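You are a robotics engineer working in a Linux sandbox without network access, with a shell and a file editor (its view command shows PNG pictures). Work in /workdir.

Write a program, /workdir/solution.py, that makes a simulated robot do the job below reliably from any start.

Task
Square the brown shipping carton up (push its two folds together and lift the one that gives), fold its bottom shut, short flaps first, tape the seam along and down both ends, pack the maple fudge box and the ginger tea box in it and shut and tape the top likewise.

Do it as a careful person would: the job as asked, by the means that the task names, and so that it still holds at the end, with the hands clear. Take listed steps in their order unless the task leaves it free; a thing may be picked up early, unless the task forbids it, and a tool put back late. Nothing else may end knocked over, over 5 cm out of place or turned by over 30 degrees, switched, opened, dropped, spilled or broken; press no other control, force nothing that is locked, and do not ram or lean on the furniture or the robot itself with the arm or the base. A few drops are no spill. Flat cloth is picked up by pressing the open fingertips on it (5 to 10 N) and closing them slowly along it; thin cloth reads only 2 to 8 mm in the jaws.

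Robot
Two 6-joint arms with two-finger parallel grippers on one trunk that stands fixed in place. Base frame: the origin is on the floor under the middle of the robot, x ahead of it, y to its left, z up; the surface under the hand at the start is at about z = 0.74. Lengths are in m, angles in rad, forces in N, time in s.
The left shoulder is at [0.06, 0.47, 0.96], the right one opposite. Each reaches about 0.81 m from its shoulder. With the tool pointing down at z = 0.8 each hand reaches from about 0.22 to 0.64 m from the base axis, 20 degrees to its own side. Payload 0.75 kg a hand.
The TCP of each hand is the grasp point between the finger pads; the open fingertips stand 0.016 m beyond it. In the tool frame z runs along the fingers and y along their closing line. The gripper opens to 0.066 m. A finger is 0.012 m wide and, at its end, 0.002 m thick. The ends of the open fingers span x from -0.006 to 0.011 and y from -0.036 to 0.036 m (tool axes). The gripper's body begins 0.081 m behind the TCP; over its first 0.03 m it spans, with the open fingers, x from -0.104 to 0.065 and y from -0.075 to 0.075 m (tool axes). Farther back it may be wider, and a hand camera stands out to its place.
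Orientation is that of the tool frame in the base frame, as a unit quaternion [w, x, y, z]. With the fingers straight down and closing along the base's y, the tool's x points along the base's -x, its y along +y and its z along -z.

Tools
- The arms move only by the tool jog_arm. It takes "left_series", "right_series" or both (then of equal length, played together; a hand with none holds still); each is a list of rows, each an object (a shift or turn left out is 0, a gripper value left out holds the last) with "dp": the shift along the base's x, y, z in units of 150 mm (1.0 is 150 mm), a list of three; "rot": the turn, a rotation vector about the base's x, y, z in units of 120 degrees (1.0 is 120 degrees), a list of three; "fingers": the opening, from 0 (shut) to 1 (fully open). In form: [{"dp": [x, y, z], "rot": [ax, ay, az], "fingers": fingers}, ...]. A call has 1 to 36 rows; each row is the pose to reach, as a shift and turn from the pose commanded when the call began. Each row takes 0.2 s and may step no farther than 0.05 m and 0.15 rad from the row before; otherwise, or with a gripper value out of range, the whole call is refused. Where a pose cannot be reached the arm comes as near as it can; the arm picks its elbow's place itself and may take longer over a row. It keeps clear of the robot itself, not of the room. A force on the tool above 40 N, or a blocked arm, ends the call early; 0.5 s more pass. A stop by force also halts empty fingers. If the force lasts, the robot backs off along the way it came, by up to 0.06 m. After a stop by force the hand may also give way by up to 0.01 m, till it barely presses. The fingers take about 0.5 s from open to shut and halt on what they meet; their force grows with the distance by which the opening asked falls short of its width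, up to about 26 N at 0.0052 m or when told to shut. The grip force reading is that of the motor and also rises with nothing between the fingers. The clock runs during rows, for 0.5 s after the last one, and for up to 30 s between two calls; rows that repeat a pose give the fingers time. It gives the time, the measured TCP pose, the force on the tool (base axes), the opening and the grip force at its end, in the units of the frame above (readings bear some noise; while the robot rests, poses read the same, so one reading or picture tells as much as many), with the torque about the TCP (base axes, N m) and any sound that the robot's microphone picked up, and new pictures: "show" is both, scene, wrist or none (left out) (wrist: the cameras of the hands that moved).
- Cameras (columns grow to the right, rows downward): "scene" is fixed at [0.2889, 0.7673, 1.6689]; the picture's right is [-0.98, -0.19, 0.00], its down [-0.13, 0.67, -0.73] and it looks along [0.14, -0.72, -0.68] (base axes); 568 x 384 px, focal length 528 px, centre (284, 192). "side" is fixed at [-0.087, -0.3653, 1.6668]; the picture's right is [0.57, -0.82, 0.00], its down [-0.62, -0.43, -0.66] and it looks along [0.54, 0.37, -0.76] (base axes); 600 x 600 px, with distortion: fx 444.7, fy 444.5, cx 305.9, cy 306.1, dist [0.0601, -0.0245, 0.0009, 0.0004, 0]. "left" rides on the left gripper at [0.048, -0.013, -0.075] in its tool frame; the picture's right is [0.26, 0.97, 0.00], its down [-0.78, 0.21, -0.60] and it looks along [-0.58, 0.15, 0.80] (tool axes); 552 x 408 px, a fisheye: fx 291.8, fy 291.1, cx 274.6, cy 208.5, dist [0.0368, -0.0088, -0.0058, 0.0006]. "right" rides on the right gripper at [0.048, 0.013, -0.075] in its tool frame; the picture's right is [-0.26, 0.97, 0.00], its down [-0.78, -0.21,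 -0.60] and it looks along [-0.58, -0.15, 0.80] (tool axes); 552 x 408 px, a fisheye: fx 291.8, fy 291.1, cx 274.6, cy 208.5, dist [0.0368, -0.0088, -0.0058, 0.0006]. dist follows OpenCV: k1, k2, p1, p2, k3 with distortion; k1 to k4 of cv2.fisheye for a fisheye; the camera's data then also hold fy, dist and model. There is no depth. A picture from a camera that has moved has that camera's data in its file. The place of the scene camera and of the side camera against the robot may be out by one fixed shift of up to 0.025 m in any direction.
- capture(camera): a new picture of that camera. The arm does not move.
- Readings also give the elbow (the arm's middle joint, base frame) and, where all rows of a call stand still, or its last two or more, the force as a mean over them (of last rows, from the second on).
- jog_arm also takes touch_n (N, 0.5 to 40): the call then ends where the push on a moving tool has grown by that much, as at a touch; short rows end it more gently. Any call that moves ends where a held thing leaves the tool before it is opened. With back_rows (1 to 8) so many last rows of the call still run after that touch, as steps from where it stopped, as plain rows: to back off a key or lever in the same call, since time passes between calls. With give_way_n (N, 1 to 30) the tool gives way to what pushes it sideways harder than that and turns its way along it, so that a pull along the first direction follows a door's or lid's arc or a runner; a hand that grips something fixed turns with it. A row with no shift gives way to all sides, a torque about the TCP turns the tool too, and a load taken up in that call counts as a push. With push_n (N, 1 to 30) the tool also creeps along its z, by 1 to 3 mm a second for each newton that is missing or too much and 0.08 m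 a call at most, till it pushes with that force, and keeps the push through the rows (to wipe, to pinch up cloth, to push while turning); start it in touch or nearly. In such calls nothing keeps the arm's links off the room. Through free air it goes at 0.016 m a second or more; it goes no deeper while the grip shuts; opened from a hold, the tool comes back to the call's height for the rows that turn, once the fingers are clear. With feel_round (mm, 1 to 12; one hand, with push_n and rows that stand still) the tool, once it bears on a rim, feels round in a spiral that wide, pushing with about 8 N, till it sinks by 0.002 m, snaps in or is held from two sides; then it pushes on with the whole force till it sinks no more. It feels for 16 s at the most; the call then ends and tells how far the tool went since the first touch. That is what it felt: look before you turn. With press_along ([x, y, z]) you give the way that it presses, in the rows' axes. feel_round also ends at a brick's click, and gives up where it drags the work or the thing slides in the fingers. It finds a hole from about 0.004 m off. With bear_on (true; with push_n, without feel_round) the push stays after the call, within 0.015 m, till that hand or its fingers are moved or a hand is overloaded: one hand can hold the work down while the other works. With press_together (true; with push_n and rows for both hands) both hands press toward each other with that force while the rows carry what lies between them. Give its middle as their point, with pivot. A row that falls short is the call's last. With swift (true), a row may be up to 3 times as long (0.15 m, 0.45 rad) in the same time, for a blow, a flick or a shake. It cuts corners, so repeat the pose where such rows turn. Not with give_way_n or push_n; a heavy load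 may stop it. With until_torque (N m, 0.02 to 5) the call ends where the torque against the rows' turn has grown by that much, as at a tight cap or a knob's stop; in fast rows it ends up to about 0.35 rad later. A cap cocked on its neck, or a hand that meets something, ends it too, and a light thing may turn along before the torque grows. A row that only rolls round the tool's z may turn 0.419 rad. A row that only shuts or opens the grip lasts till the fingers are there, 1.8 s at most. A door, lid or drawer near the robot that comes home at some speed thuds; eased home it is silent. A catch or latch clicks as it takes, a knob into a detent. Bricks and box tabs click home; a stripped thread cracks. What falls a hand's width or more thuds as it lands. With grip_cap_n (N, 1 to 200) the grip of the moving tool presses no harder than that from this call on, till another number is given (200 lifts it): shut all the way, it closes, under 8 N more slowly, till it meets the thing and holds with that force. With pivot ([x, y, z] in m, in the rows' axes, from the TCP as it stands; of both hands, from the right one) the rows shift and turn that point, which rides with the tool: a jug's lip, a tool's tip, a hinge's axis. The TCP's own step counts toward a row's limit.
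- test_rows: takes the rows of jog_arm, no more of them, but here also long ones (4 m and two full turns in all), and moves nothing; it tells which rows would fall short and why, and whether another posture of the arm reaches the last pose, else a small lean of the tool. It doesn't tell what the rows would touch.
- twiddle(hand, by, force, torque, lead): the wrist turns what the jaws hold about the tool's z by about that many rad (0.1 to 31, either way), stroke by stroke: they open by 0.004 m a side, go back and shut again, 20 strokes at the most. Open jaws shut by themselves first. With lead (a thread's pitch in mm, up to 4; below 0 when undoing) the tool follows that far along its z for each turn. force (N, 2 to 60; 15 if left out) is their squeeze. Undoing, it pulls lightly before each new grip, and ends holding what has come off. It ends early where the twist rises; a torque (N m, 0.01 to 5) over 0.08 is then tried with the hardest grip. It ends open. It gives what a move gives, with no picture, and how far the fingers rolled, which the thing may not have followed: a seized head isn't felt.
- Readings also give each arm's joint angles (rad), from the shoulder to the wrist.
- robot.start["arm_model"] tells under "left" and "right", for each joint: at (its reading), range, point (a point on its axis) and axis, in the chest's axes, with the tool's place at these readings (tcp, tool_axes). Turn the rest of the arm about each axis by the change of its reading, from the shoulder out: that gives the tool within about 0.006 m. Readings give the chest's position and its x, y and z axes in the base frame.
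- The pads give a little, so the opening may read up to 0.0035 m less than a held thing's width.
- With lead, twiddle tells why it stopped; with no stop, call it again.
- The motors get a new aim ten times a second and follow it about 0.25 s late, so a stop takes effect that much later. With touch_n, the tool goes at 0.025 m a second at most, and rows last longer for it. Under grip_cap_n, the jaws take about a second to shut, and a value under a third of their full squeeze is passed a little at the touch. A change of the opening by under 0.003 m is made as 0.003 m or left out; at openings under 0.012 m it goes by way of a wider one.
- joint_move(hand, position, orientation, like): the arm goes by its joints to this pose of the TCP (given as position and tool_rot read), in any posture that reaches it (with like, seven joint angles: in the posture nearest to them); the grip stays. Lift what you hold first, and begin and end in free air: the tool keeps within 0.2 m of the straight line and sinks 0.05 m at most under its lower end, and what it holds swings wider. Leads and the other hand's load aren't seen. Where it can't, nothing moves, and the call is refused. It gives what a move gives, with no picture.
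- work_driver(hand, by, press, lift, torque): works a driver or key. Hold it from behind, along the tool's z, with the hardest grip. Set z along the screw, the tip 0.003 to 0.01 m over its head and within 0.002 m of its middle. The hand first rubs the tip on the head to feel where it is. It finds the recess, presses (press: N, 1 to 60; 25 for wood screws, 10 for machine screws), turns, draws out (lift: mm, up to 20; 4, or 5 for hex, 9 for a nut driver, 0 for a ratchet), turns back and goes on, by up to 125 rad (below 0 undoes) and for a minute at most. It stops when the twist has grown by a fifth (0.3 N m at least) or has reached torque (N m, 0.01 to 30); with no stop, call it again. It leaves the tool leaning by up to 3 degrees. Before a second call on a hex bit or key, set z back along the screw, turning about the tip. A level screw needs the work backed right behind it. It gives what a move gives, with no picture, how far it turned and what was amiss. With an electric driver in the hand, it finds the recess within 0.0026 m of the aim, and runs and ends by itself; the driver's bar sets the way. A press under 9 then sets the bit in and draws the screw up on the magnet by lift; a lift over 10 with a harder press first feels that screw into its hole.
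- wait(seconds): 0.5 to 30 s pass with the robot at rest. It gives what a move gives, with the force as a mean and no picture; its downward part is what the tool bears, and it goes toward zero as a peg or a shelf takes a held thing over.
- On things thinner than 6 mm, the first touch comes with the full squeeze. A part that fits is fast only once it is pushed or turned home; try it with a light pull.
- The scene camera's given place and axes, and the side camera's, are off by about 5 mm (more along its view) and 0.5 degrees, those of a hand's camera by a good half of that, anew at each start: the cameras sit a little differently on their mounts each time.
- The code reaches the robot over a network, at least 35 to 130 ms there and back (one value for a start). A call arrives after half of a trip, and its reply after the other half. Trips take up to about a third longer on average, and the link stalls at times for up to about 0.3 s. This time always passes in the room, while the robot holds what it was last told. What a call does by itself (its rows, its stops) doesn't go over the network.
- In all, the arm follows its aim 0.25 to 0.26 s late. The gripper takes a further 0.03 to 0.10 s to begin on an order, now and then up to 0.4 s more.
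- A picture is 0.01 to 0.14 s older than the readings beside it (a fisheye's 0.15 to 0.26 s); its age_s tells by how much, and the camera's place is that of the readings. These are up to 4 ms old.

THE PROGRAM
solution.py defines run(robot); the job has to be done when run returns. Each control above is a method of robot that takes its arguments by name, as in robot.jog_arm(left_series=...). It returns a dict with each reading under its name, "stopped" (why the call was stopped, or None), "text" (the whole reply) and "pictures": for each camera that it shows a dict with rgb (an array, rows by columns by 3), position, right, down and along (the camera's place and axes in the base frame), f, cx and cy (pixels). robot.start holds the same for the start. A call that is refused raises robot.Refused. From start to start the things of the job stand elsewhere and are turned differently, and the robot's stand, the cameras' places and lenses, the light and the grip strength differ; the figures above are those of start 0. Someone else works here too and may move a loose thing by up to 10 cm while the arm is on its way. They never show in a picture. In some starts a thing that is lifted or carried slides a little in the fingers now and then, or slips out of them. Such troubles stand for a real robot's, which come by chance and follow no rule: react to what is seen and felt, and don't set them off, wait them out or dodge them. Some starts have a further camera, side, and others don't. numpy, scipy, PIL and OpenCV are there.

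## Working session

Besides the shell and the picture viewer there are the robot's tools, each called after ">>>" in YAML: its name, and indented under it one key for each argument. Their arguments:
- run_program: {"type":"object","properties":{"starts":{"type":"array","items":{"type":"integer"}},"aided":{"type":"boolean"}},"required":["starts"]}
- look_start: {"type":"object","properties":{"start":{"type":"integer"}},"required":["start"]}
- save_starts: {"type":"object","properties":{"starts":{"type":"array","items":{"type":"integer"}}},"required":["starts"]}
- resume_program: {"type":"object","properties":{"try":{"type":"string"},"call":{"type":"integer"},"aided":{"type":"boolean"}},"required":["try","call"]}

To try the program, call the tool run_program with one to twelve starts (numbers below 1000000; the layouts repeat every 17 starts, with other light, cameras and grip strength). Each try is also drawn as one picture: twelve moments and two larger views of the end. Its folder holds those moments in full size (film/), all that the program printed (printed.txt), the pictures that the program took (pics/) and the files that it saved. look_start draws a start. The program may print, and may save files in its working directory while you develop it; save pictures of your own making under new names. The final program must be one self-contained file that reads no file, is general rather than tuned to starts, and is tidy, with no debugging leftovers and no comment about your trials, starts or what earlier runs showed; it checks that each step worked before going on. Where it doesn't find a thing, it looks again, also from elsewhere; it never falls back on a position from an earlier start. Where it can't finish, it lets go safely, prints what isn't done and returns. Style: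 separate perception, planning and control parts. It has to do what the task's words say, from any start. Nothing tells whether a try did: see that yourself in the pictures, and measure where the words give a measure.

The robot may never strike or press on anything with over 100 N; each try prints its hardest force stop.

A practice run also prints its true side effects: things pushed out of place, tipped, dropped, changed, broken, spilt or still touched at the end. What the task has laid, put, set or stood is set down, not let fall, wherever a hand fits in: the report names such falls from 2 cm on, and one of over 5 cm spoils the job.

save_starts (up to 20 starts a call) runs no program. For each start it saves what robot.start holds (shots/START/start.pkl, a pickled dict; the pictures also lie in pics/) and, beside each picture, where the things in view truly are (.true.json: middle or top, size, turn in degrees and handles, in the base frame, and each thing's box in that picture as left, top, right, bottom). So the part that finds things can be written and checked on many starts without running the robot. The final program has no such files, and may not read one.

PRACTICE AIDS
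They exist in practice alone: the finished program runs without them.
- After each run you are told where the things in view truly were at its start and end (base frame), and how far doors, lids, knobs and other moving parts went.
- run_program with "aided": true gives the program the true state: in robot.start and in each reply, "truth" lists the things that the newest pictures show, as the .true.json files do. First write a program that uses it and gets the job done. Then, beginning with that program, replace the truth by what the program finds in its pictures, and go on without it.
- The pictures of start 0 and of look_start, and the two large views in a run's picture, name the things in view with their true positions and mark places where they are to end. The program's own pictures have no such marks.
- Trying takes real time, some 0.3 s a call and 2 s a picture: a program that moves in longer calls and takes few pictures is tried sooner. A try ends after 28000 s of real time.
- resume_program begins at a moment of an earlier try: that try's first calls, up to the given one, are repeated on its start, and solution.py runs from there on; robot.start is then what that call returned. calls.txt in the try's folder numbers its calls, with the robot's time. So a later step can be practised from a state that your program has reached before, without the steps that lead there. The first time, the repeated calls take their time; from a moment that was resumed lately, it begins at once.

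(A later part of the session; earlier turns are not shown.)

View /workdir/v/scenes0.png

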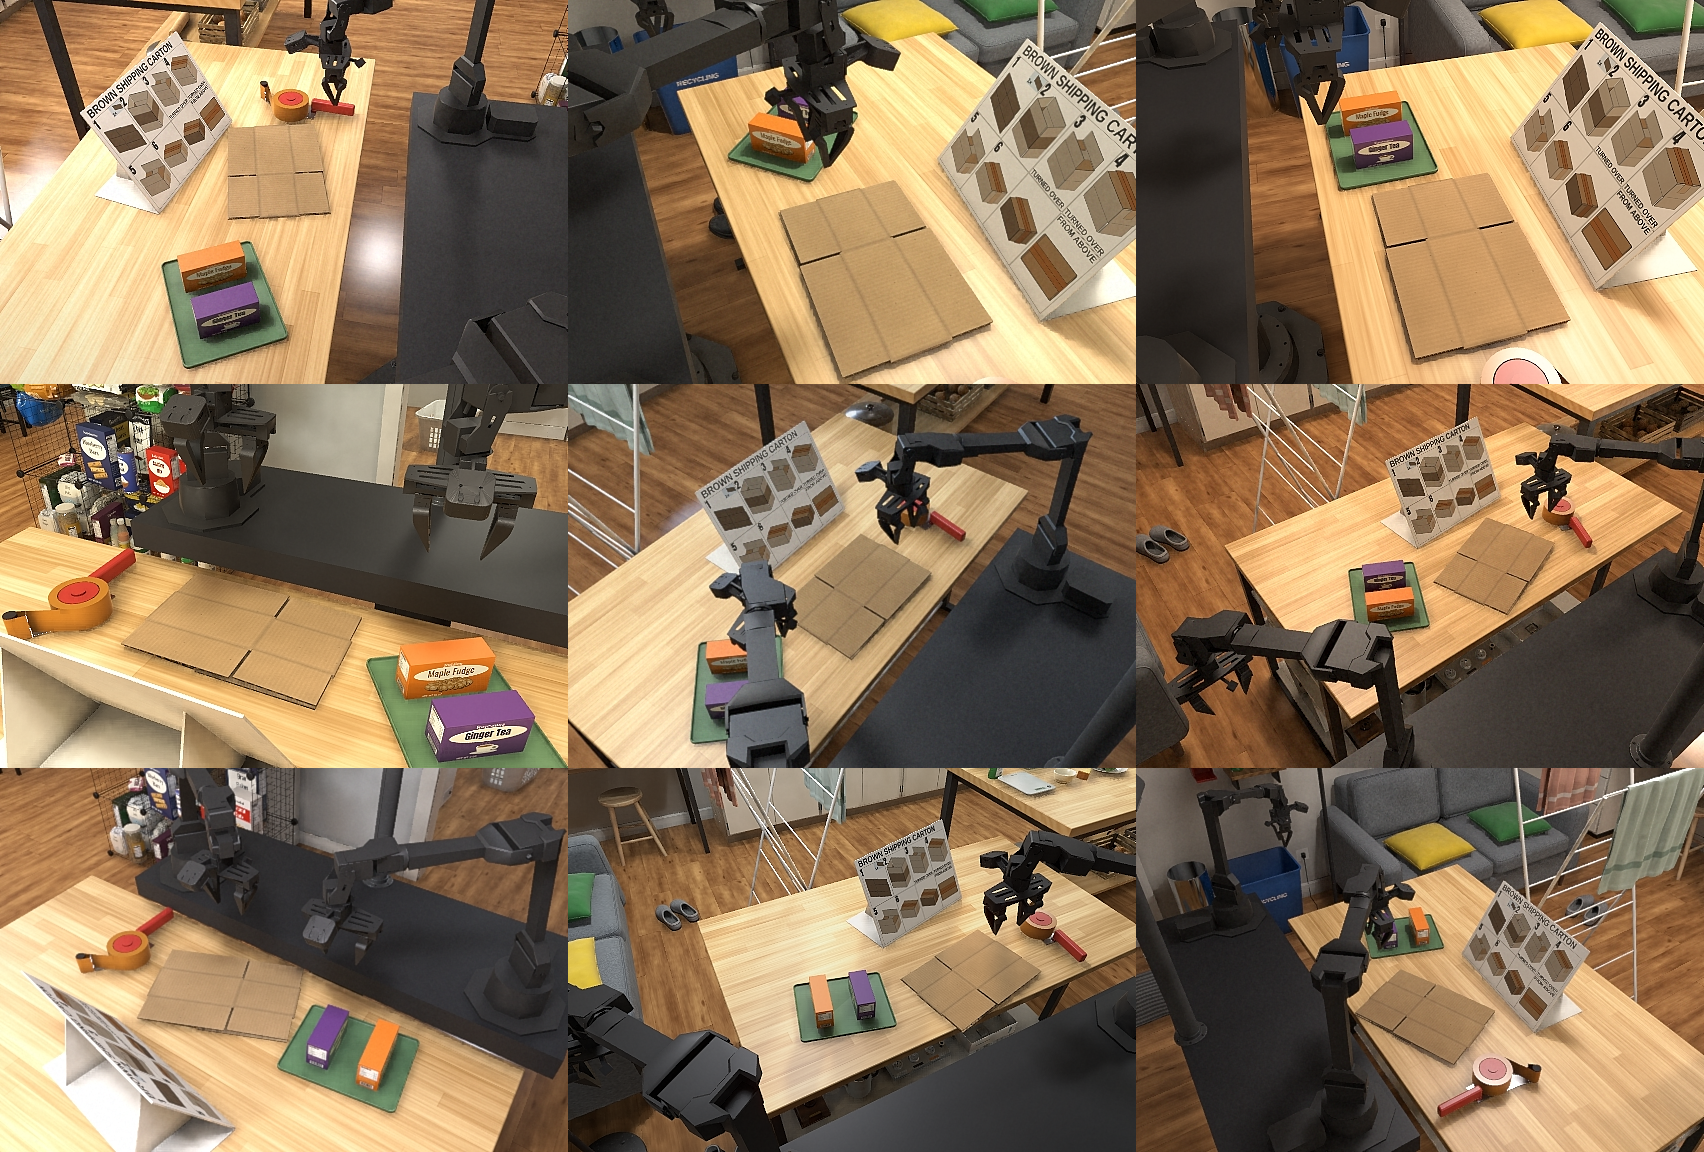

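View /workdir/v/scenes1.png

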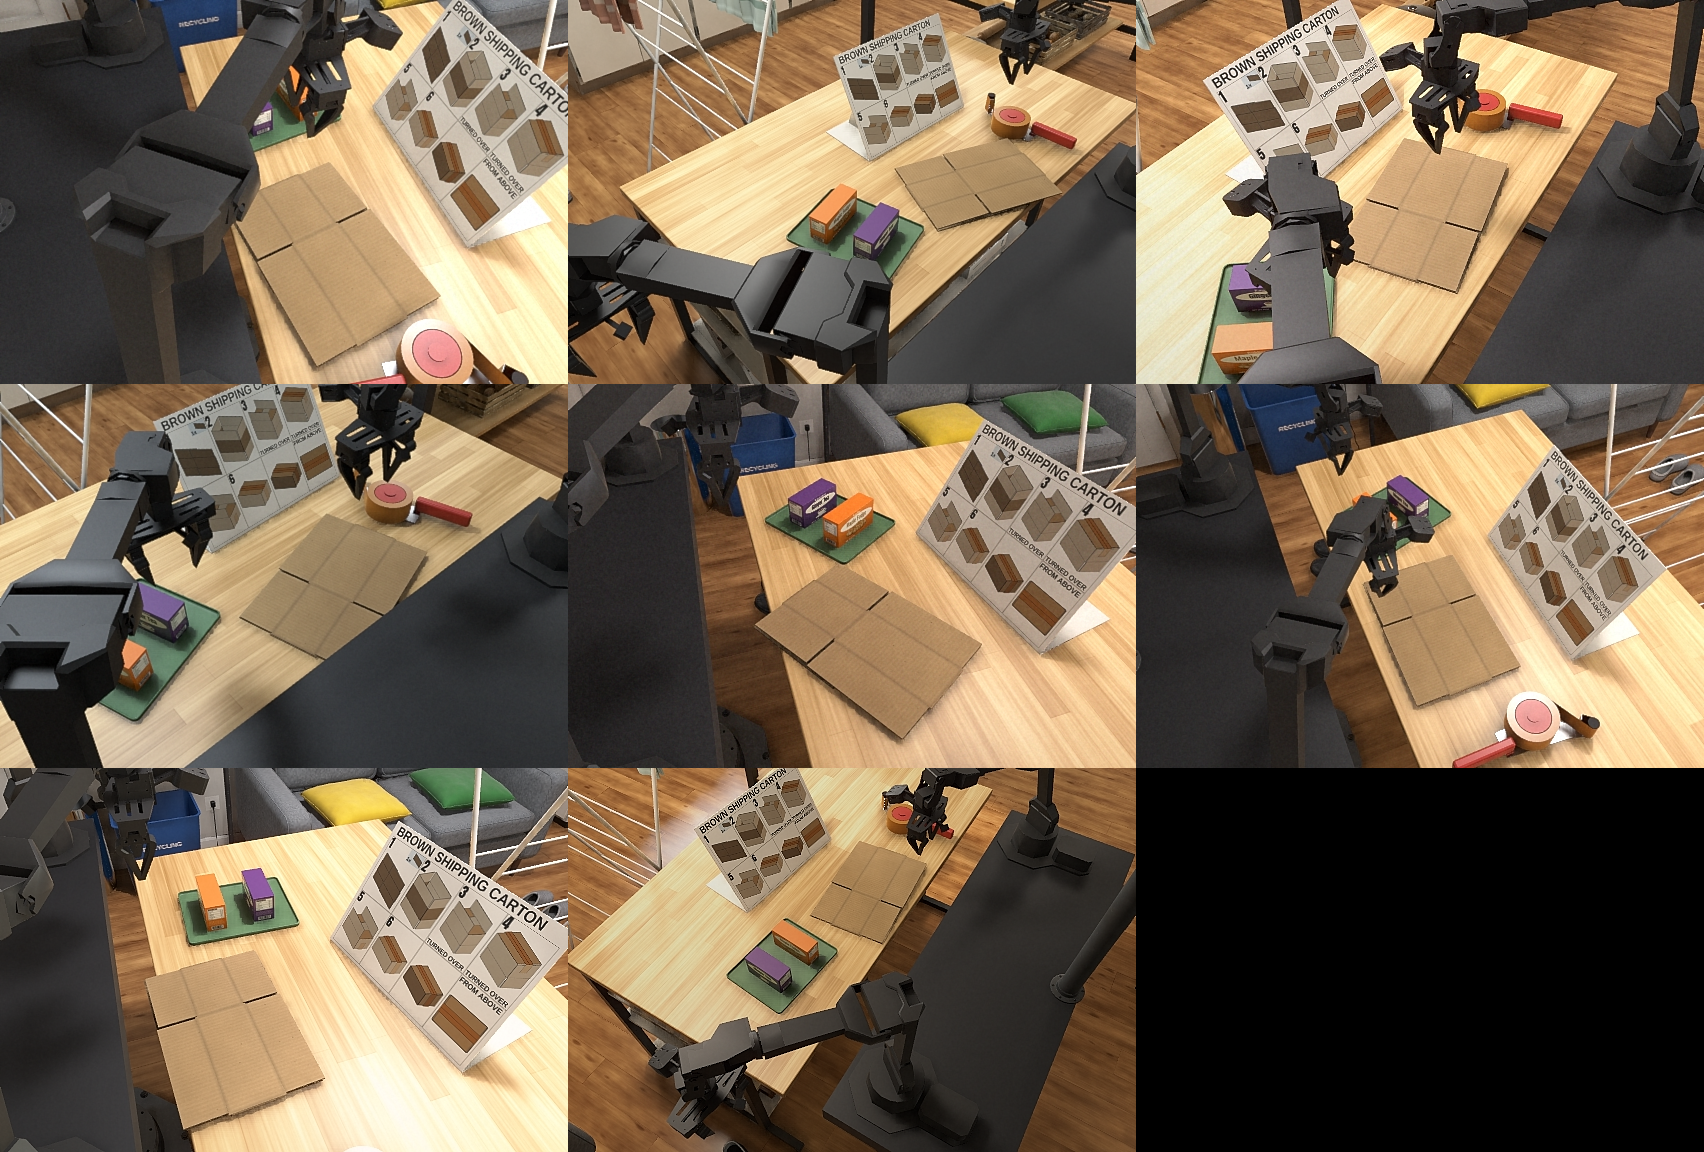

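```bash
cd /workdir; python3 -c "import mujoco; print(mujoco.__version__)"; python3 -c "
import importlib.metadata as m
print([(d.metadata['Name'],d.version) for d in m.distributions()])"
python3 -c "
from PIL import Image
W=Image.new('RGB',(1600,1000))
W.paste(Image.open('shots/15/pics/000_scene.png').crop((320,40,568,320)).resize((868,980),Image.LANCZOS),(0,0))
W.paste(Image.open('shots/3/pics/000_scene.png').crop((0,160,146,260)).resize((730,500),Image.LANCZOS),(870,0))
W.paste(Image.open('shots/14/pics/000_scene.png').crop((310,284,470,384)).resize((730,456),Image.LANCZOS),(870,500))
W.save('v/a.png')
"
```

```text
3.10.0
[('opencv-python-headless', '4.12.0.88'), ('PyOpenGL', '3.1.10'), ('scipy', '1.16.1'), ('pillow', '12.3.0'), ('fsspec', '2024.12.0'), ('numpy', '2.3.5'), ('absl-py', '2.2.2'), ('glfw', '2.10.0'), ('mujoco', '3.10.0'), ('etils', '1.12.0'), ('typing_extensions', '4.15.0'), ('importlib_resources', '6.4.4'), ('zipp', '3.21.0')]
```

View /workdir/v/a.png

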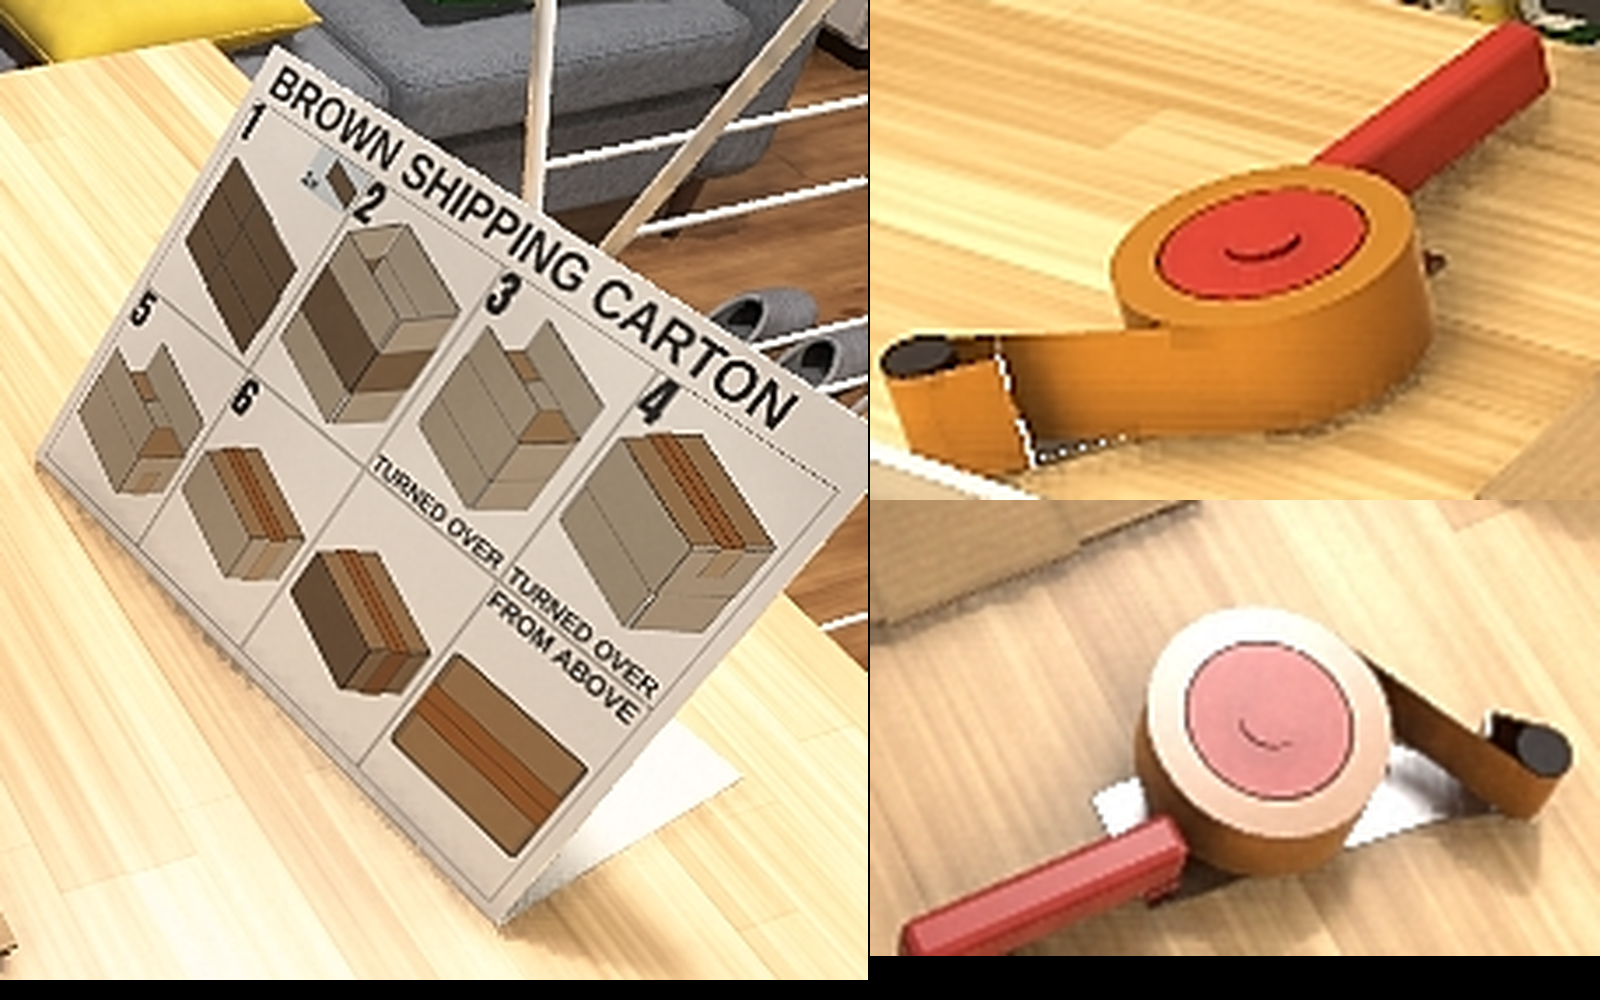

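```bash
mkdir -p /workdir/dev && cd /workdir/dev && cat > lib0.py <<'E'
import numpy as np, cv2, json, pickle, time
from scipy.spatial.transform import Rotation as Rot
np.set_printoptions(precision=4, suppress=True, linewidth=200)
A=lambda *x: np.array(x,float)
def unit(v): v=np.asarray(v,float); return v/np.linalg.norm(v)
def q2R(q): return Rot.from_quat([q[1],q[2],q[3],q[0]]).as_matrix()
def rv(v): return Rot.from_rotvec(v).as_matrix()
def logR(R): return Rot.from_matrix(R).as_rotvec()
def Rz(a): return rv([0,0,a])
def frame(z,y):
    z=unit(z); y=np.asarray(y,float); y=unit(y-z*(y@z)); return np.c_[np.cross(y,z),y,z]
def framex(z,x):
    z=unit(z); x=np.asarray(x,float); x=unit(x-z*(x@z)); return np.c_[x,np.cross(z,x),z]
rad=np.radians; deg=np.degrees
class Bot:
    def __init__(s,robot):
        s.r=robot; s.last=robot.start; s.cmd={h:s.pose(h) for h in('left','right')}; s.T={}; s.note(robot.start)
    def pose(s,h): return np.array(s.last[h+'_position']),q2R(s.last[h+'_tool_rot'])
    def note(s,r):
        for t in r.get('truth',[]) or []: s.T[t['name'].replace('brown shipping carton ','')]=t
    def rows(s,paths,step=0.04,astep=0.12):
        n=len(next(iter(paths.values()))); out={h:[] for h in paths}; cur={h:s.cmd[h] for h in paths}
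        for i in range(n):
            k=1
            for h in paths:
                p,R=paths[h][i][:2]; k=max(k,int(np.ceil(np.linalg.norm(p-cur[h][0])/step)),int(np.ceil(np.linalg.norm(logR(R@cur[h][1].T))/astep)))
            for h in paths:
                p,R=paths[h][i][:2]; g=paths[h][i][2] if len(paths[h][i])>2 else None; p0,R0=cur[h]; w=logR(R@R0.T)
                for j in range(1,k+1): out[h].append((p0+(p-p0)*j/k,rv(w*j/k)@R0,g))
                cur[h]=(p,R)
        return out
    def go(s,step=0.04,astep=0.12,tag='',left=None,right=None,**kw):
        paths={h:(v if isinstance(v,list) else [v]) for h,v in(('left',left),('right',right)) if v is not None}
        rows=s.rows(paths,step,astep); n=len(next(iter(rows.values()))); i=0
        while i<n:
            j=min(n,i+36)
            for h in rows:
                for k in range(i,j):
                    if np.linalg.norm(logR(rows[h][k][1]@s.cmd[h][1].T))>2.0: j=k; break
            a={}
            for h in rows:
                p0,R0=s.cmd[h]; L=[]
                for p,R,g in rows[h][i:j]:
                    d={'dp':((p-p0)/0.15).tolist(),'rot':(logR(R@R0.T)/rad(120)).tolist()}
                    if g is not None: d['fingers']=float(g)
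                    L.append(d)
                a[h+'_series']=L
            k2=dict(kw)
            if j<n: k2.pop('show',None)
            r=s.r.jog_arm(**a,**k2); s.last=r; s.note(r)
            for h in rows: s.cmd[h]=rows[h][j-1][:2]
            if r['stopped']:
                print('STOP',tag,r['stopped'])
                for h in rows: s.cmd[h]=s.pose(h)
                break
            i=j
        for h in rows:
            p,R=s.pose(h); pt,Rt=rows[h][-1][:2]
            print(f"{r['time']:.1f} {tag} {h[0]} p{p} e{(p-pt)*1000} r{deg(logR(R@Rt.T)).round(1)} F{r[h+'_force']} T{r[h+'_wrist_torque']} g{r[h+'_finger_gap']} {r[h+'_grip_force']} q{r[h+'_joint angles']}")
        return r
    def cap(s,c):
        r=s.r.capture(camera=c); s.note(r); return r['pictures'][c]
    def angles(s): return {k:v['now'] for k,v in s.T.items() if 'now' in v}
E
cat > e1.py <<'E'
def run(robot):
    b=Bot(robot)
    print(robot.start.keys()); print(robot.start['truth'][:2])
    g=b.T['red tape gun']; c=A(*g['centre']); y=rad(g['yaw']); u=A(np.cos(y),np.sin(y),0); v=A(-u[1],u[0],0)
    camR=np.c_[unit([-0.26,0.97,0]),unit([-0.78,-0.21,-0.60]),unit([-0.58,-0.15,0.80])]; camp=A(0.048,0.013,-0.075)
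    def look(t,z,yv,d):
        R=frame(z,yv); ray=R@unit([-0.25,-0.1,0.95]); p=t-ray*d-R@camp
        r=b.go(right=(p,R),show='wrist'); return r
    r=look(c,[0,0,-1],v,0.3); print(r['text']); print(r.keys())
    look(c+0.11*u,[0,0,-1],v,0.2)
    look(c+0.12*u,[0.2,0,-1],v,0.165)
    look(c,[0.2,0,-1],v,0.18)
    look(c-0.08*u,[0.2,0,-1],v,0.18)
    look(c+0.11*u,[0.2,0.8,-1],v,0.2)
    look(c+0.11*u,[0.2,-0.8,-1],v,0.2)
    look(c+0.12*u,[0.2,-1.5,-1],u,0.18)
    look(c-0.02*u,[0.2,-1.5,-1],u,0.22)
    look(c,[0,0,-1],v,0.3)
    look(c+0.12*u,[0.2,1.5,-1],-u,0.18)
    look(c-0.02*u,[0.2,1.5,-1],-u,0.22)
    b.cap('scene'); b.cap('side')
    r=robot.capture(camera='left'); print(r['text'])
    print(robot.test_rows(right_series=[{'dp':[5,0,0]}]))
E
cat > mk.sh <<'E'
#!/bin/bash
cd /workdir/dev; cat "$@" > ../solution.py; python3 -m py_compile ../solution.py && echo built
E
chmod +x mk.sh; ./mk.sh lib0.py e1.py
```

```text
built
```

>>> run_program:
  starts: [3]
  aided: true

```text
start 3: the program ran to its end; ended at 26 s after 16 calls; force stops 0; side effects: none; picture: runs/002_start3/film.png
truly, at the start (base frame, m): brown shipping carton middle [0.32, -0.175, 0.742], turned -90.0 degrees; maple fudge box middle [0.318, 0.099, 0.78], turned 122.0 degrees; brown shipping carton inside top [0.275, -0.175, 0.818], turned -90.0 degrees; ginger tea box middle [0.418, 0.161, 0.779], turned 122.0 degrees; treat tray middle [0.371, 0.132, 0.745], turned 122.0 degrees; brown shipping carton back top flap middle [0.409, -0.325, 0.751], turned to 0.0 degrees (shut 90.0, open 0.0); brown shipping carton back wall middle [0.32, -0.325, 0.751], turned to 178.0 degrees (shut 90.0, open 0.0); brown shipping carton front top flap middle [0.409, -0.175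, 0.742], turned to 0.0 degrees (shut 90.0, open 0.0); brown shipping carton left top flap middle [0.405, -0.14, 0.748], turned to 0.0 degrees (shut 90.0, open 0.0); brown shipping carton left wall middle [0.32, -0.14, 0.748], turned to 2.0 degrees (shut 90.0, open 0.0); brown shipping carton right top flap middle [0.405, -0.36, 0.744], turned to -0.0 degrees (shut 90.0, open 0.0); brown shipping carton back bottom flap middle [0.231, -0.325, 0.751], turned to 0.0 degrees (shut 90.0, open 0.0); brown shipping carton front bottom flap middle [0.231, -0.175, 0.742], turned to 0.0 degrees (shut 90.0, open 0.0); brown shipping carton left bottom flap middle [0.235, -0.14, 0.748], turned to 0.0 degrees (shut 90.0, open 0.0); carton leaflet middle [0.66, -0.25, 0.873], turned -90.0 degrees; red tape gun middle [0.36, -0.57, 0.769], turned 0.0 degrees
truly, at the end (base frame, m): brown shipping carton middle [0.32, -0.175, 0.742], turned -90.0 degrees; maple fudge box middle [0.318, 0.099, 0.78], turned 122.0 degrees; brown shipping carton inside top [0.275, -0.175, 0.818], turned -90.0 degrees; ginger tea box middle [0.418, 0.161, 0.779], turned 122.0 degrees; red tape gun middle [0.36, -0.57, 0.769], turned 0.0 degrees; treat tray middle [0.371, 0.132, 0.745], turned 122.0 degrees; brown shipping carton right wall middle [0.32, -0.36, 0.744], turned to 2.0 degrees (shut 90.0, open 0.0); brown shipping carton right bottom flap middle [0.235, -0.36, 0.744], turned to -0.0 degrees (shut 90.0, open 0.0); brown shipping carton left wall middle [0.32, -0.14, 0.748], turned to 2.0 degrees (shut 90.0, open 0.0); brown shipping carton right top flap middle [0.405, -0.36, 0.744], turned to -0.0 degrees (shut 90.0, open 0.0); brown shipping carton left top flap middle [0.405, -0.14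, 0.748], turned to 0.0 degrees (shut 90.0, open 0.0); brown shipping carton left bottom flap middle [0.235, -0.14, 0.748], turned to 0.0 degrees (shut 90.0, open 0.0); brown shipping carton back wall middle [0.32, -0.325, 0.751], turned to 178.0 degrees (shut 90.0, open 0.0); brown shipping carton back bottom flap middle [0.231, -0.325, 0.751], turned to 0.0 degrees (shut 90.0, open 0.0); brown shipping carton back top flap middle [0.409, -0.325, 0.751], turned to 0.0 degrees (shut 90.0, open 0.0); brown shipping carton front top flap middle [0.409, -0.175, 0.742], turned to 0.0 degrees (shut 90.0, open 0.0)
truly, parts that move: brown shipping carton back top flap turns from 90 (shut) to 0 (open) degrees: 0 at the start, 0 to 0 on the way, 0 at the end; brown shipping carton back wall turns from 90 (shut) to 0 (open) degrees: 178 at the start, 178 to 178 on the way, 178 at the end; brown shipping carton front top flap turns from 90 (shut) to 0 (open) degrees: 0 at the start, 0 to 0 on the way, 0 at the end; brown shipping carton left top flap turns from 90 (shut) to 0 (open) degrees: 0 at the start, 0 to 0 on the way, 0 at the end; brown shipping carton left wall turns from 90 (shut) to 0 (open) degrees: 2 at the start, 2 to 2 on the way, 2 at the end; brown shipping carton right top flap turns from 90 (shut) to 0 (open) degrees: -0 at the start, -0 to -0 on the way, -0 at the end; brown shipping carton back bottom flap turns from 90 (shut) to 0 (open) degrees: 0 at the start, 0 to 0 on the way, 0 at the end; brown shipping carton front bottom flap turns from 90 (shut) to 0 (open) degrees: 0 at the start, 0 to 0 on the way, 0 at the end
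 [0.307, 0.125, 0.058], 'yaw': 0.0, 'tilt': 0, 'foot_top_z': [0.74, 0.798], 'handles': [[0.266, -0.587, 0.769]]}, {'name': 'treat tray', 'centre': [0.371, 0.132, 0.745], 'size': [0.21, 0.27, 0.011], 'yaw': 122.0, 'tilt': 0, 'foot_top_z': [0.74, 0.751]}, {'name': 'brown shipping carton right wall', 'centre': [0.32, -0.36, 0.744], 'moves': 'turns', 'axis': [-1.0, 0.0, 0.0], 'pivot': [0.32, -0.285, 0.743], 'now': 2.0, 'shut_open': [90.0, 0.0]}, {'name': 'brown shipping carton right bottom flap', 'centre': [0.235, -0.36, 0.744], 'handles': [[0.205, -0.336, 0.744]], 'moves': 'turns', 'axis': [0.0, 1.0, -0.03], 'pivot': [0.273, -0.36, 0.744], 'now': -0.0, 'shut_open': [90.0, 0.0]}, {'name': 'brown shipping carton left wall', 'centre': [0.32, -0.14, 0.748], 'moves': 'turns', 'axis': [-1.0, 0.0, 0.0], 'pivot': [0.32, -0.215, 0.749], 'now': 2.0, 'shut_open': [90.0, 0.0]}, {'name': 'brown shipping carton right top flap', 'centre': [0.405, -0.36, 0.744], 'handles': [[0.435, -0.36, 0.744]], 'moves': 'turns', 'axis': [0.0, -1.0, 0.03], 'pivot': [0.367, -0.36, 0.744], 'now': -0.0, 'shut_open': [90.0, 0.0]}, {'name': 'brown shipping carton left top flap', 'centre': [0.405, -0.14, 0.748], 'handles': [[0.435, -0.14, 0.748]], 'moves': 'turns', 'axis': [0.0, 1.0, -0.03], 'pivot': [0.367, -0.14, 0.748], 'now': 0.0, 'shut_open': [90.0, 0.0]}, {'name': 'brown shipping carton left bottom flap', 'centre': [0.235, -0.14, 0.748], 'handles': [[0.205, -0.164, 0.749]], 'moves': 'turns', 'axis': [0.0, -1.0, 0.03], 'pivot': [0.273, -0.14, 0.748], 'now': 0.0, 'shut_open': [90.0, 0.0]}, {'name': 'brown shipping carton back wall', 'centre': [0.32, -0.325, 0.751], 'moves': 'turns', 'axis': [-1.0, 0.0, 0.0], 'pivot': [0.32, -0.435, 0.749], 'now': 178.0, 'shut_open': [90.0, 0.0]}, {'name': 'brown shipping carton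 back bottom flap', 'centre': [0.231, -0.325, 0.751], 'handles': [[0.201, -0.361, 0.751]], 'moves': 'turns', 'axis': [0.0, -1.0, 0.0], 'pivot': [0.269, -0.325, 0.751], 'now': 0.0, 'shut_open': [90.0, 0.0]}, {'name': 'brown shipping carton back top flap', 'centre': [0.409, -0.325, 0.751], 'handles': [[0.439, -0.325, 0.751]], 'moves': 'turns', 'axis': [0.0, 1.0, 0.0], 'pivot': [0.371, -0.325, 0.751], 'now': 0.0, 'shut_open': [90.0, 0.0]}, {'name': 'brown shipping carton front top flap', 'centre': [0.409, -0.175, 0.742], 'handles': [[0.439, -0.175, 0.742]], 'moves': 'turns', 'axis': [0.0, -1.0, 0.0], 'pivot': [0.371, -0.175, 0.742], 'now': 0.0, 'shut_open': [90.0, 0.0]}], 'pictures': {}}
```

```bash
cd /workdir/runs/002_start3; ls . pics film; cut -c1-420 printed.txt | tail -n +3; head -5 calls.txt | cut -c1-300
```

```text
.:
calls.txt
film
film.png
pics
printed.txt
solution.py

film:
00_0s.png
01_0s.png
02_6s.png
03_6s.png
04_12s.png
05_12s.png
06_20s.png
07_20s.png
08_25s.png
09_25s.png
10_26s.png
11_26s.png

pics:
000_left.json
000_left.png
000_right.json
000_right.png
000_scene.json
000_scene.png
000_side.json
000_side.png
001_right.json
001_right.png
002_right.json
002_right.png
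003_right.json
003_right.png
004_right.json
004_right.png
006_right.json
006_right.png
007_right.json
007_right.png
008_right.json
008_right.png
010_right.json
010_right.png
011_right.json
011_right.png
012_right.json
012_right.png
014_right.json
014_right.png
015_right.json
015_right.png
016_scene.json
016_scene.png
017_side.json
017_side.png
018_left.json
018_left.png
2.4  r p[ 0.3307 -0.5524  0.9865] e[-1.3445  0.2178  3.8693] r[ 0.3 -0.3  0. ] F[-0.4, -1.0, 1.3] T[-0.02, 0.09, 0.0] g0.066 0.1 q[-0.302, -0.218, 0.0, 2.058, 0.009, 1.299, -0.305]
time: 2.4
left_position: [0.344, 0.0789, 1.0071]
left_tool_rot: [-0.004, 0.003, 1.0, 0.008]
left_force: [-0.4, 0.5, -0.8]
left_wrist_torque: [-0.05, -0.02, 0.01]
left_finger_gap: 0.066
left_grip_force: 0.0
left_joint angles: [0.944, 0.463, 0.0, 1.093, -0.003, 1.604, 0.939]
left_elbow: [0.1699, 0.3178, 1.2018]
right_position: [0.3307, -0.5524, 0.9865]
right_tool_rot: [0.003, 0.0, 1.0, 0.003]
right_force: [-0.4, -1.0, 1.3]
right_wrist_torque: [-0.02, 0.09, 0.0]
right_finger_gap: 0.066
right_grip_force: 0.1
right_joint angles: [-0.302, -0.218, 0.0, 2.058, 0.009, 1.299, -0.305]
right_elbow: [0.0531, -0.468, 1.2659]
right joints allow a turn about the tool's z of: [3.316, -2.618]
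chest position: [0.0001, -0.0, 0.96]
chest axes: [[1.0, 0.0, 0.0], [0.0, 1.0, 0.0], [0.0, 0.0, 1.0]]
dict_keys(['stopped', 'text', 'time', 'left_position', 'left_tool_rot', 'left_force', 'left_wrist_torque', 'left_finger_gap', 'left_grip_force', 'left_joint angles', 'left_elbow', 'right_position', 'right_tool_rot', 'right_force', 'right_wrist_torque', 'right_finger_gap', 'right_grip_force', 'right_joint angles', 'right_elbow', "right joints allow a turn about the tool's z of", 'chest position', 'chest axes', 'truth'
4.0  r p[ 0.462  -0.5597  0.8876] e[-5.363   3.0452  1.1795] r[0.7 0.6 0.1] F[-2.8, 1.3, 0.0] T[-0.01, 0.07, -0.02] g0.066 0.1 q[-0.225, 0.312, 0.0, 1.742, 0.01, 1.101, -0.232]
4.9  r p[ 0.468  -0.5612  0.8492] e[-1.6795  5.0898 -3.1413] r[0.8 1.2 0.2] F[3.3, -0.8, -1.0] T[-0.01, 0.07, 0.05] g0.066 0.0 q[-0.246, 0.304, 0.0, 1.92, 0.084, 0.752, -0.307]
6.3  r p[ 0.341  -0.5614  0.8679] e[-2.1252  3.3707  2.1522] r[0.8 0.4 0.3] F[3.3, -0.7, -1.1] T[-0.02, 0.05, 0.01] g0.066 0.0 q[-0.37, -0.075, 0.0, 2.372, 0.131, 0.677, -0.468]
7.5  r p[ 0.2633 -0.5663  0.8679] e[ 0.1748 -1.5293  2.1522] r[ 0.5 -0.2  0.3] F[1.9, -0.5, -0.5] T[-0.1, -0.1, 0.0] g0.066 0.0 q[-0.543, -0.302, 0.0, 2.604, 0.178, 0.681, -0.677]
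9.4  r p[ 0.4434 -0.6337  0.8628] e[-5.0177  3.0655 -0.6655] r[ 0.7  0.3 -0.1] F[-3.3, 2.6, 1.0] T[-0.09, -0.01, 0.01] g0.066 0.1 q[-0.686, 0.552, 0.0, 1.616, 0.635, 1.37, -1.007]
12.4  r p[ 0.4454 -0.4927  0.856 ] e[-4.774  -0.8815  1.3161] r[0.9 0.6 0.6] F[-2.0, 0.2, 0.5] T[0.02, 0.02, 0.0] g0.066 0.1 q[0.269, 0.335, 0.0, 2.018, -0.834, 0.997, 0.867]
15.4  r p[ 0.4699 -0.4914  0.8265] e[-4.4719 -1.7249  1.0335] r[-0.9  0.7  0.6] F[-2.3, -1.2, 0.6] T[0.11, -0.05, 0.02] g0.066 0.1 q[0.358, 0.628, 0.0, 1.831, -1.037, 1.264, 2.498]
16.8  r p[ 0.3355 -0.4524  0.8384] e[ 1.3452 -0.5397 -0.1048] r[-1.1  0.4  0.8] F[1.4, 1.9, -1.8] T[0.09, -0.03, 0.06] g0.066 0.0 q[0.632, 0.408, 0.0, 2.253, -0.892, 1.274, 2.765]
20.4  r p[ 0.3281 -0.5512  0.9832] e[-3.9445  1.4178  0.5693] r[ 0.6 -0.2  0.2] F[-1.0, 0.5, -2.2] T[-0.02, -0.08, -0.01] g0.066 0.0 q[-0.302, -0.223, 0.0, 2.073, 0.01, 1.292, -0.309]
23.9  r p[ 0.4579 -0.6457  0.8247] e[-6.0771  3.6654 -0.1268] r[0.7 1.4 0.4] F[-4.0, 2.0, 2.1] T[-0.08, 0.03, -0.01] g0.066 0.0 q[-0.733, 0.869, 0.0, 1.325, 0.75, 1.653, -2.464]
25.3  r p[ 0.314  -0.6848  0.8325] e[-1.7074  1.6369 -4.8695] r[1.8 1.1 0.3] F[0.9, -2.7, -2.3] T[-0.07, -0.07, -0.08] g0.066 0.0 q[-1.021, 0.698, 0.0, 1.663, 0.553, 1.665, -2.74]
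taken
{'stopped': None, 'text': 'right hand would fall short: row 1 (row 1: joint 2 at its end (1 is at the shoulder); short by 0.529 m and 0.0 rad; no clear posture reaches the last pose from here)', 'right hand would fall short': 'row 1 (row 1: joint 2 at its end (1 is at the shoulder); short by 0.529 m and 0.0 rad; no clear posture reaches the last pose from here)', 'truth': [{'name': 'brown shipping carton', 'centre': 
1 2.4 s jog_arm
2 4.0 s jog_arm
3 4.9 s jog_arm
4 6.3 s jog_arm
5 7.5 s jog_arm
```

```bash
cd /workdir; cat > dev/mont.py <<'E'
#!/usr/bin/env python3
# mont.py out cols width files...   (file may be name:x0,y0,x1,y1)
import sys,os
from PIL import Image,ImageDraw
out,cols,w=sys.argv[1],int(sys.argv[2]),int(sys.argv[3]); ims=[]
for f in sys.argv[4:]:
    n,_,c=f.partition(':'); im=Image.open(n).convert('RGB')
    if c: im=im.crop(tuple(map(int,c.split(','))))
    im=im.resize((w,int(im.height*w/im.width)),Image.LANCZOS); d=ImageDraw.Draw(im); t=os.path.basename(n)[:-4]
    d.rectangle((0,0,6*len(t)+4,12),fill='black'); d.text((2,0),t,fill='yellow'); ims.append(im)
rows=[ims[i:i+cols] for i in range(0,len(ims),cols)]
W=Image.new('RGB',(w*cols,sum(max(i.height for i in r) for r in rows))); y=0
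for r in rows:
    for k,i in enumerate(r): W.paste(i,(k*w,y))
    y+=max(i.height for i in r)
W.save('/workdir/v/'+out+'.png')
E
chmod +x dev/mont.py; dev/mont.py a 3 552 runs/002_start3/pics/0{01,02,03,04,06,07,08,10,11,12,14,15}_right.png
```

```text
(no output)
```

View /workdir/v/a.png

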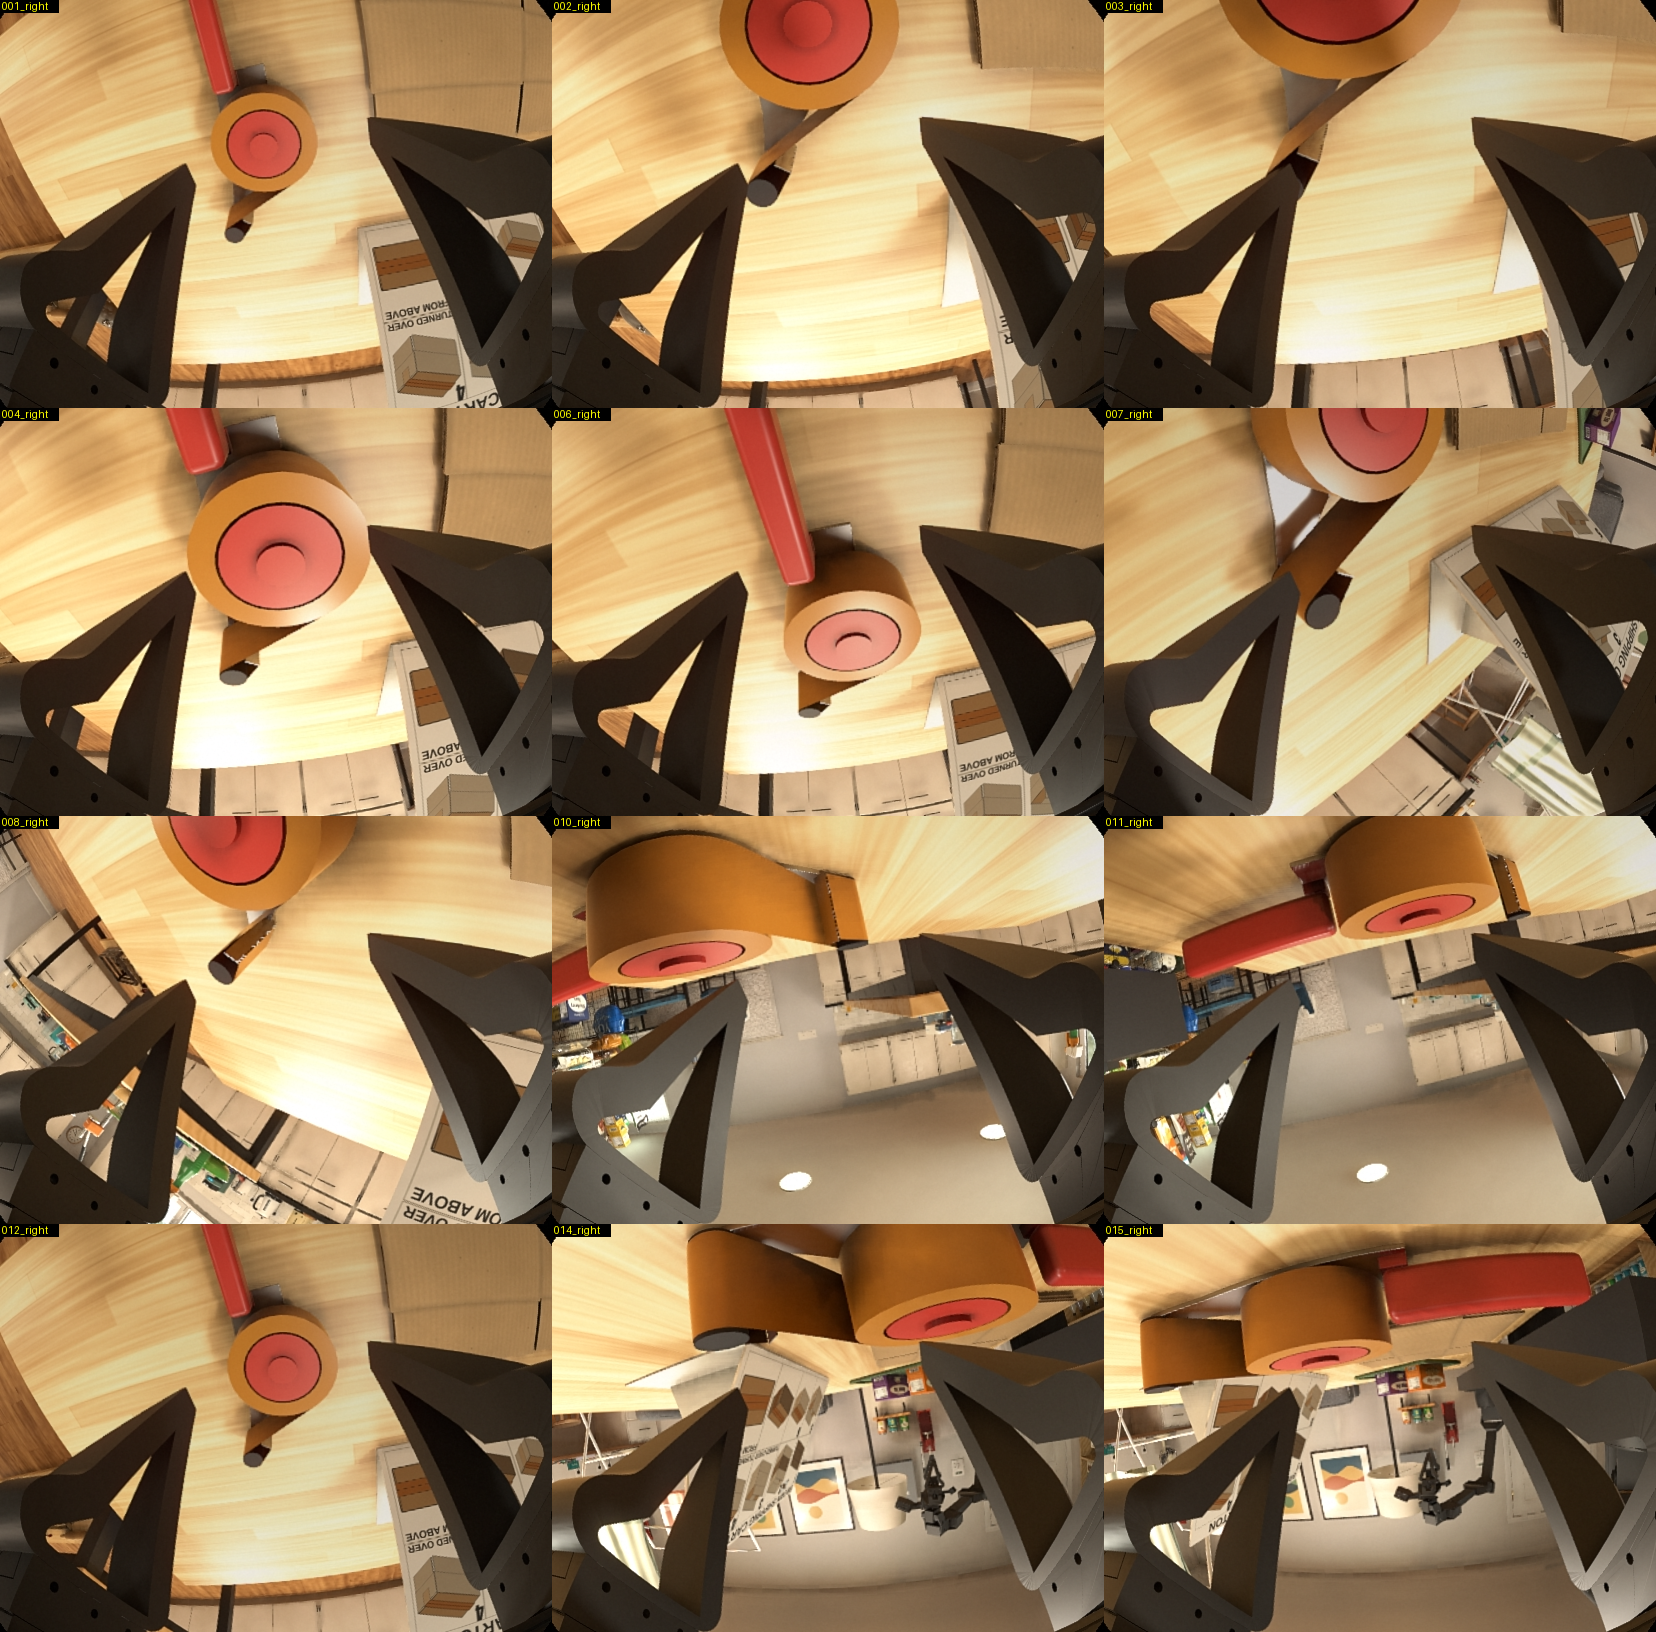

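```bash
cd /workdir; cat > dev/camlib.py <<'E'
import numpy as np, cv2, json
class Cam:
    def __init__(s,d):
        s.p=np.array(d['position'],float); R=np.c_[d['right'],d['down'],d['along']]; u,_,vt=np.linalg.svd(R); s.R=u@vt
        s.f=d['f']; s.fy=d.get('fy',d['f']); s.cx=d['cx']; s.cy=d['cy']; s.k=d.get('dist'); s.model=d.get('model'); s.rgb=d.get('rgb')
    def proj(s,P):
        c=(np.asarray(P,float)-s.p)@s.R; x,y,z=c[...,0],c[...,1],c[...,2]; k=s.k
        if s.model=='fisheye':
            r=np.hypot(x,y)+1e-12; t=np.arctan2(r,z); t2=t*t; td=t*(1+t2*(k[0]+t2*(k[1]+t2*(k[2]+t2*k[3])))); a,b=x/r*td,y/r*td
        else:
            a,b=x/z,y/z
            if k is not None:
                r2=a*a+b*b; g=1+r2*(k[0]+r2*(k[1]+r2*k[4])); a,b=a*g+2*k[2]*a*b+k[3]*(r2+2*a*a),b*g+k[2]*(r2+2*b*b)+2*k[3]*a*b
        return np.stack([s.f*a+s.cx,s.fy*b+s.cy],-1)
    def ray(s,uv):
        uv=np.asarray(uv,float).reshape(-1,1,2); K=np.array([[s.f,0,s.cx],[0,s.fy,s.cy],[0,0,1]])
        if s.model=='fisheye': n=cv2.fisheye.undistortPoints(uv,K,np.array(s.k,float))
        else: n=cv2.undistortPoints(uv,K,None if s.k is None else np.array(s.k,float))
        n=np.c_[n.reshape(-1,2),np.ones(len(uv))]@s.R.T; return n/np.linalg.norm(n,axis=1,keepdims=True)
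    def onz(s,uv,z): d=s.ray(uv); return s.p+d*((z-s.p[2])/d[:,2:])
def load(f):
    d=json.load(open(f[:-4]+'.json')); d['rgb']=cv2.imread(f)[...,::-1].copy(); return Cam(d)
def ortho(c,o,u,v,w,h,res):
    a,b=np.meshgrid(np.arange(w)*res,np.arange(h)*res); P=np.array(o)+a[...,None]*np.array(u)+b[...,None]*np.array(v)
    m=c.proj(P).astype(np.float32); return cv2.remap(c.rgb,m[...,0],m[...,1],cv2.INTER_CUBIC)
def grid(im,step):
    im=im.copy(); o=im.copy()
    o[::step]=(0,255,255); o[:,::step]=(0,255,255); o[::step*5]=(0,0,255); o[:,::step*5]=(0,0,255); return cv2.addWeighted(im,0.6,o,0.4,0)
def save(n,im): cv2.imwrite('/workdir/v/'+n+'.png',im[...,::-1])
E
cd dev; python3 -c "
from camlib import *
L=[]
for f,z in (('001',0.794),('002',0.794),('006',0.785)):
    c=load(f'../runs/002_start3/pics/{f}_right.png'); print(c.p)
    L.append(grid(ortho(c,[0.19,-0.49,z],[1,0,0],[0,-1,0],1020,480,1/3000),30))
save('a',np.vstack(L))
"
```

```text
[ 0.2824 -0.5399  1.0612]
[ 0.4147 -0.5478  0.9631]
[ 0.2012 -0.5543  0.9316]
```

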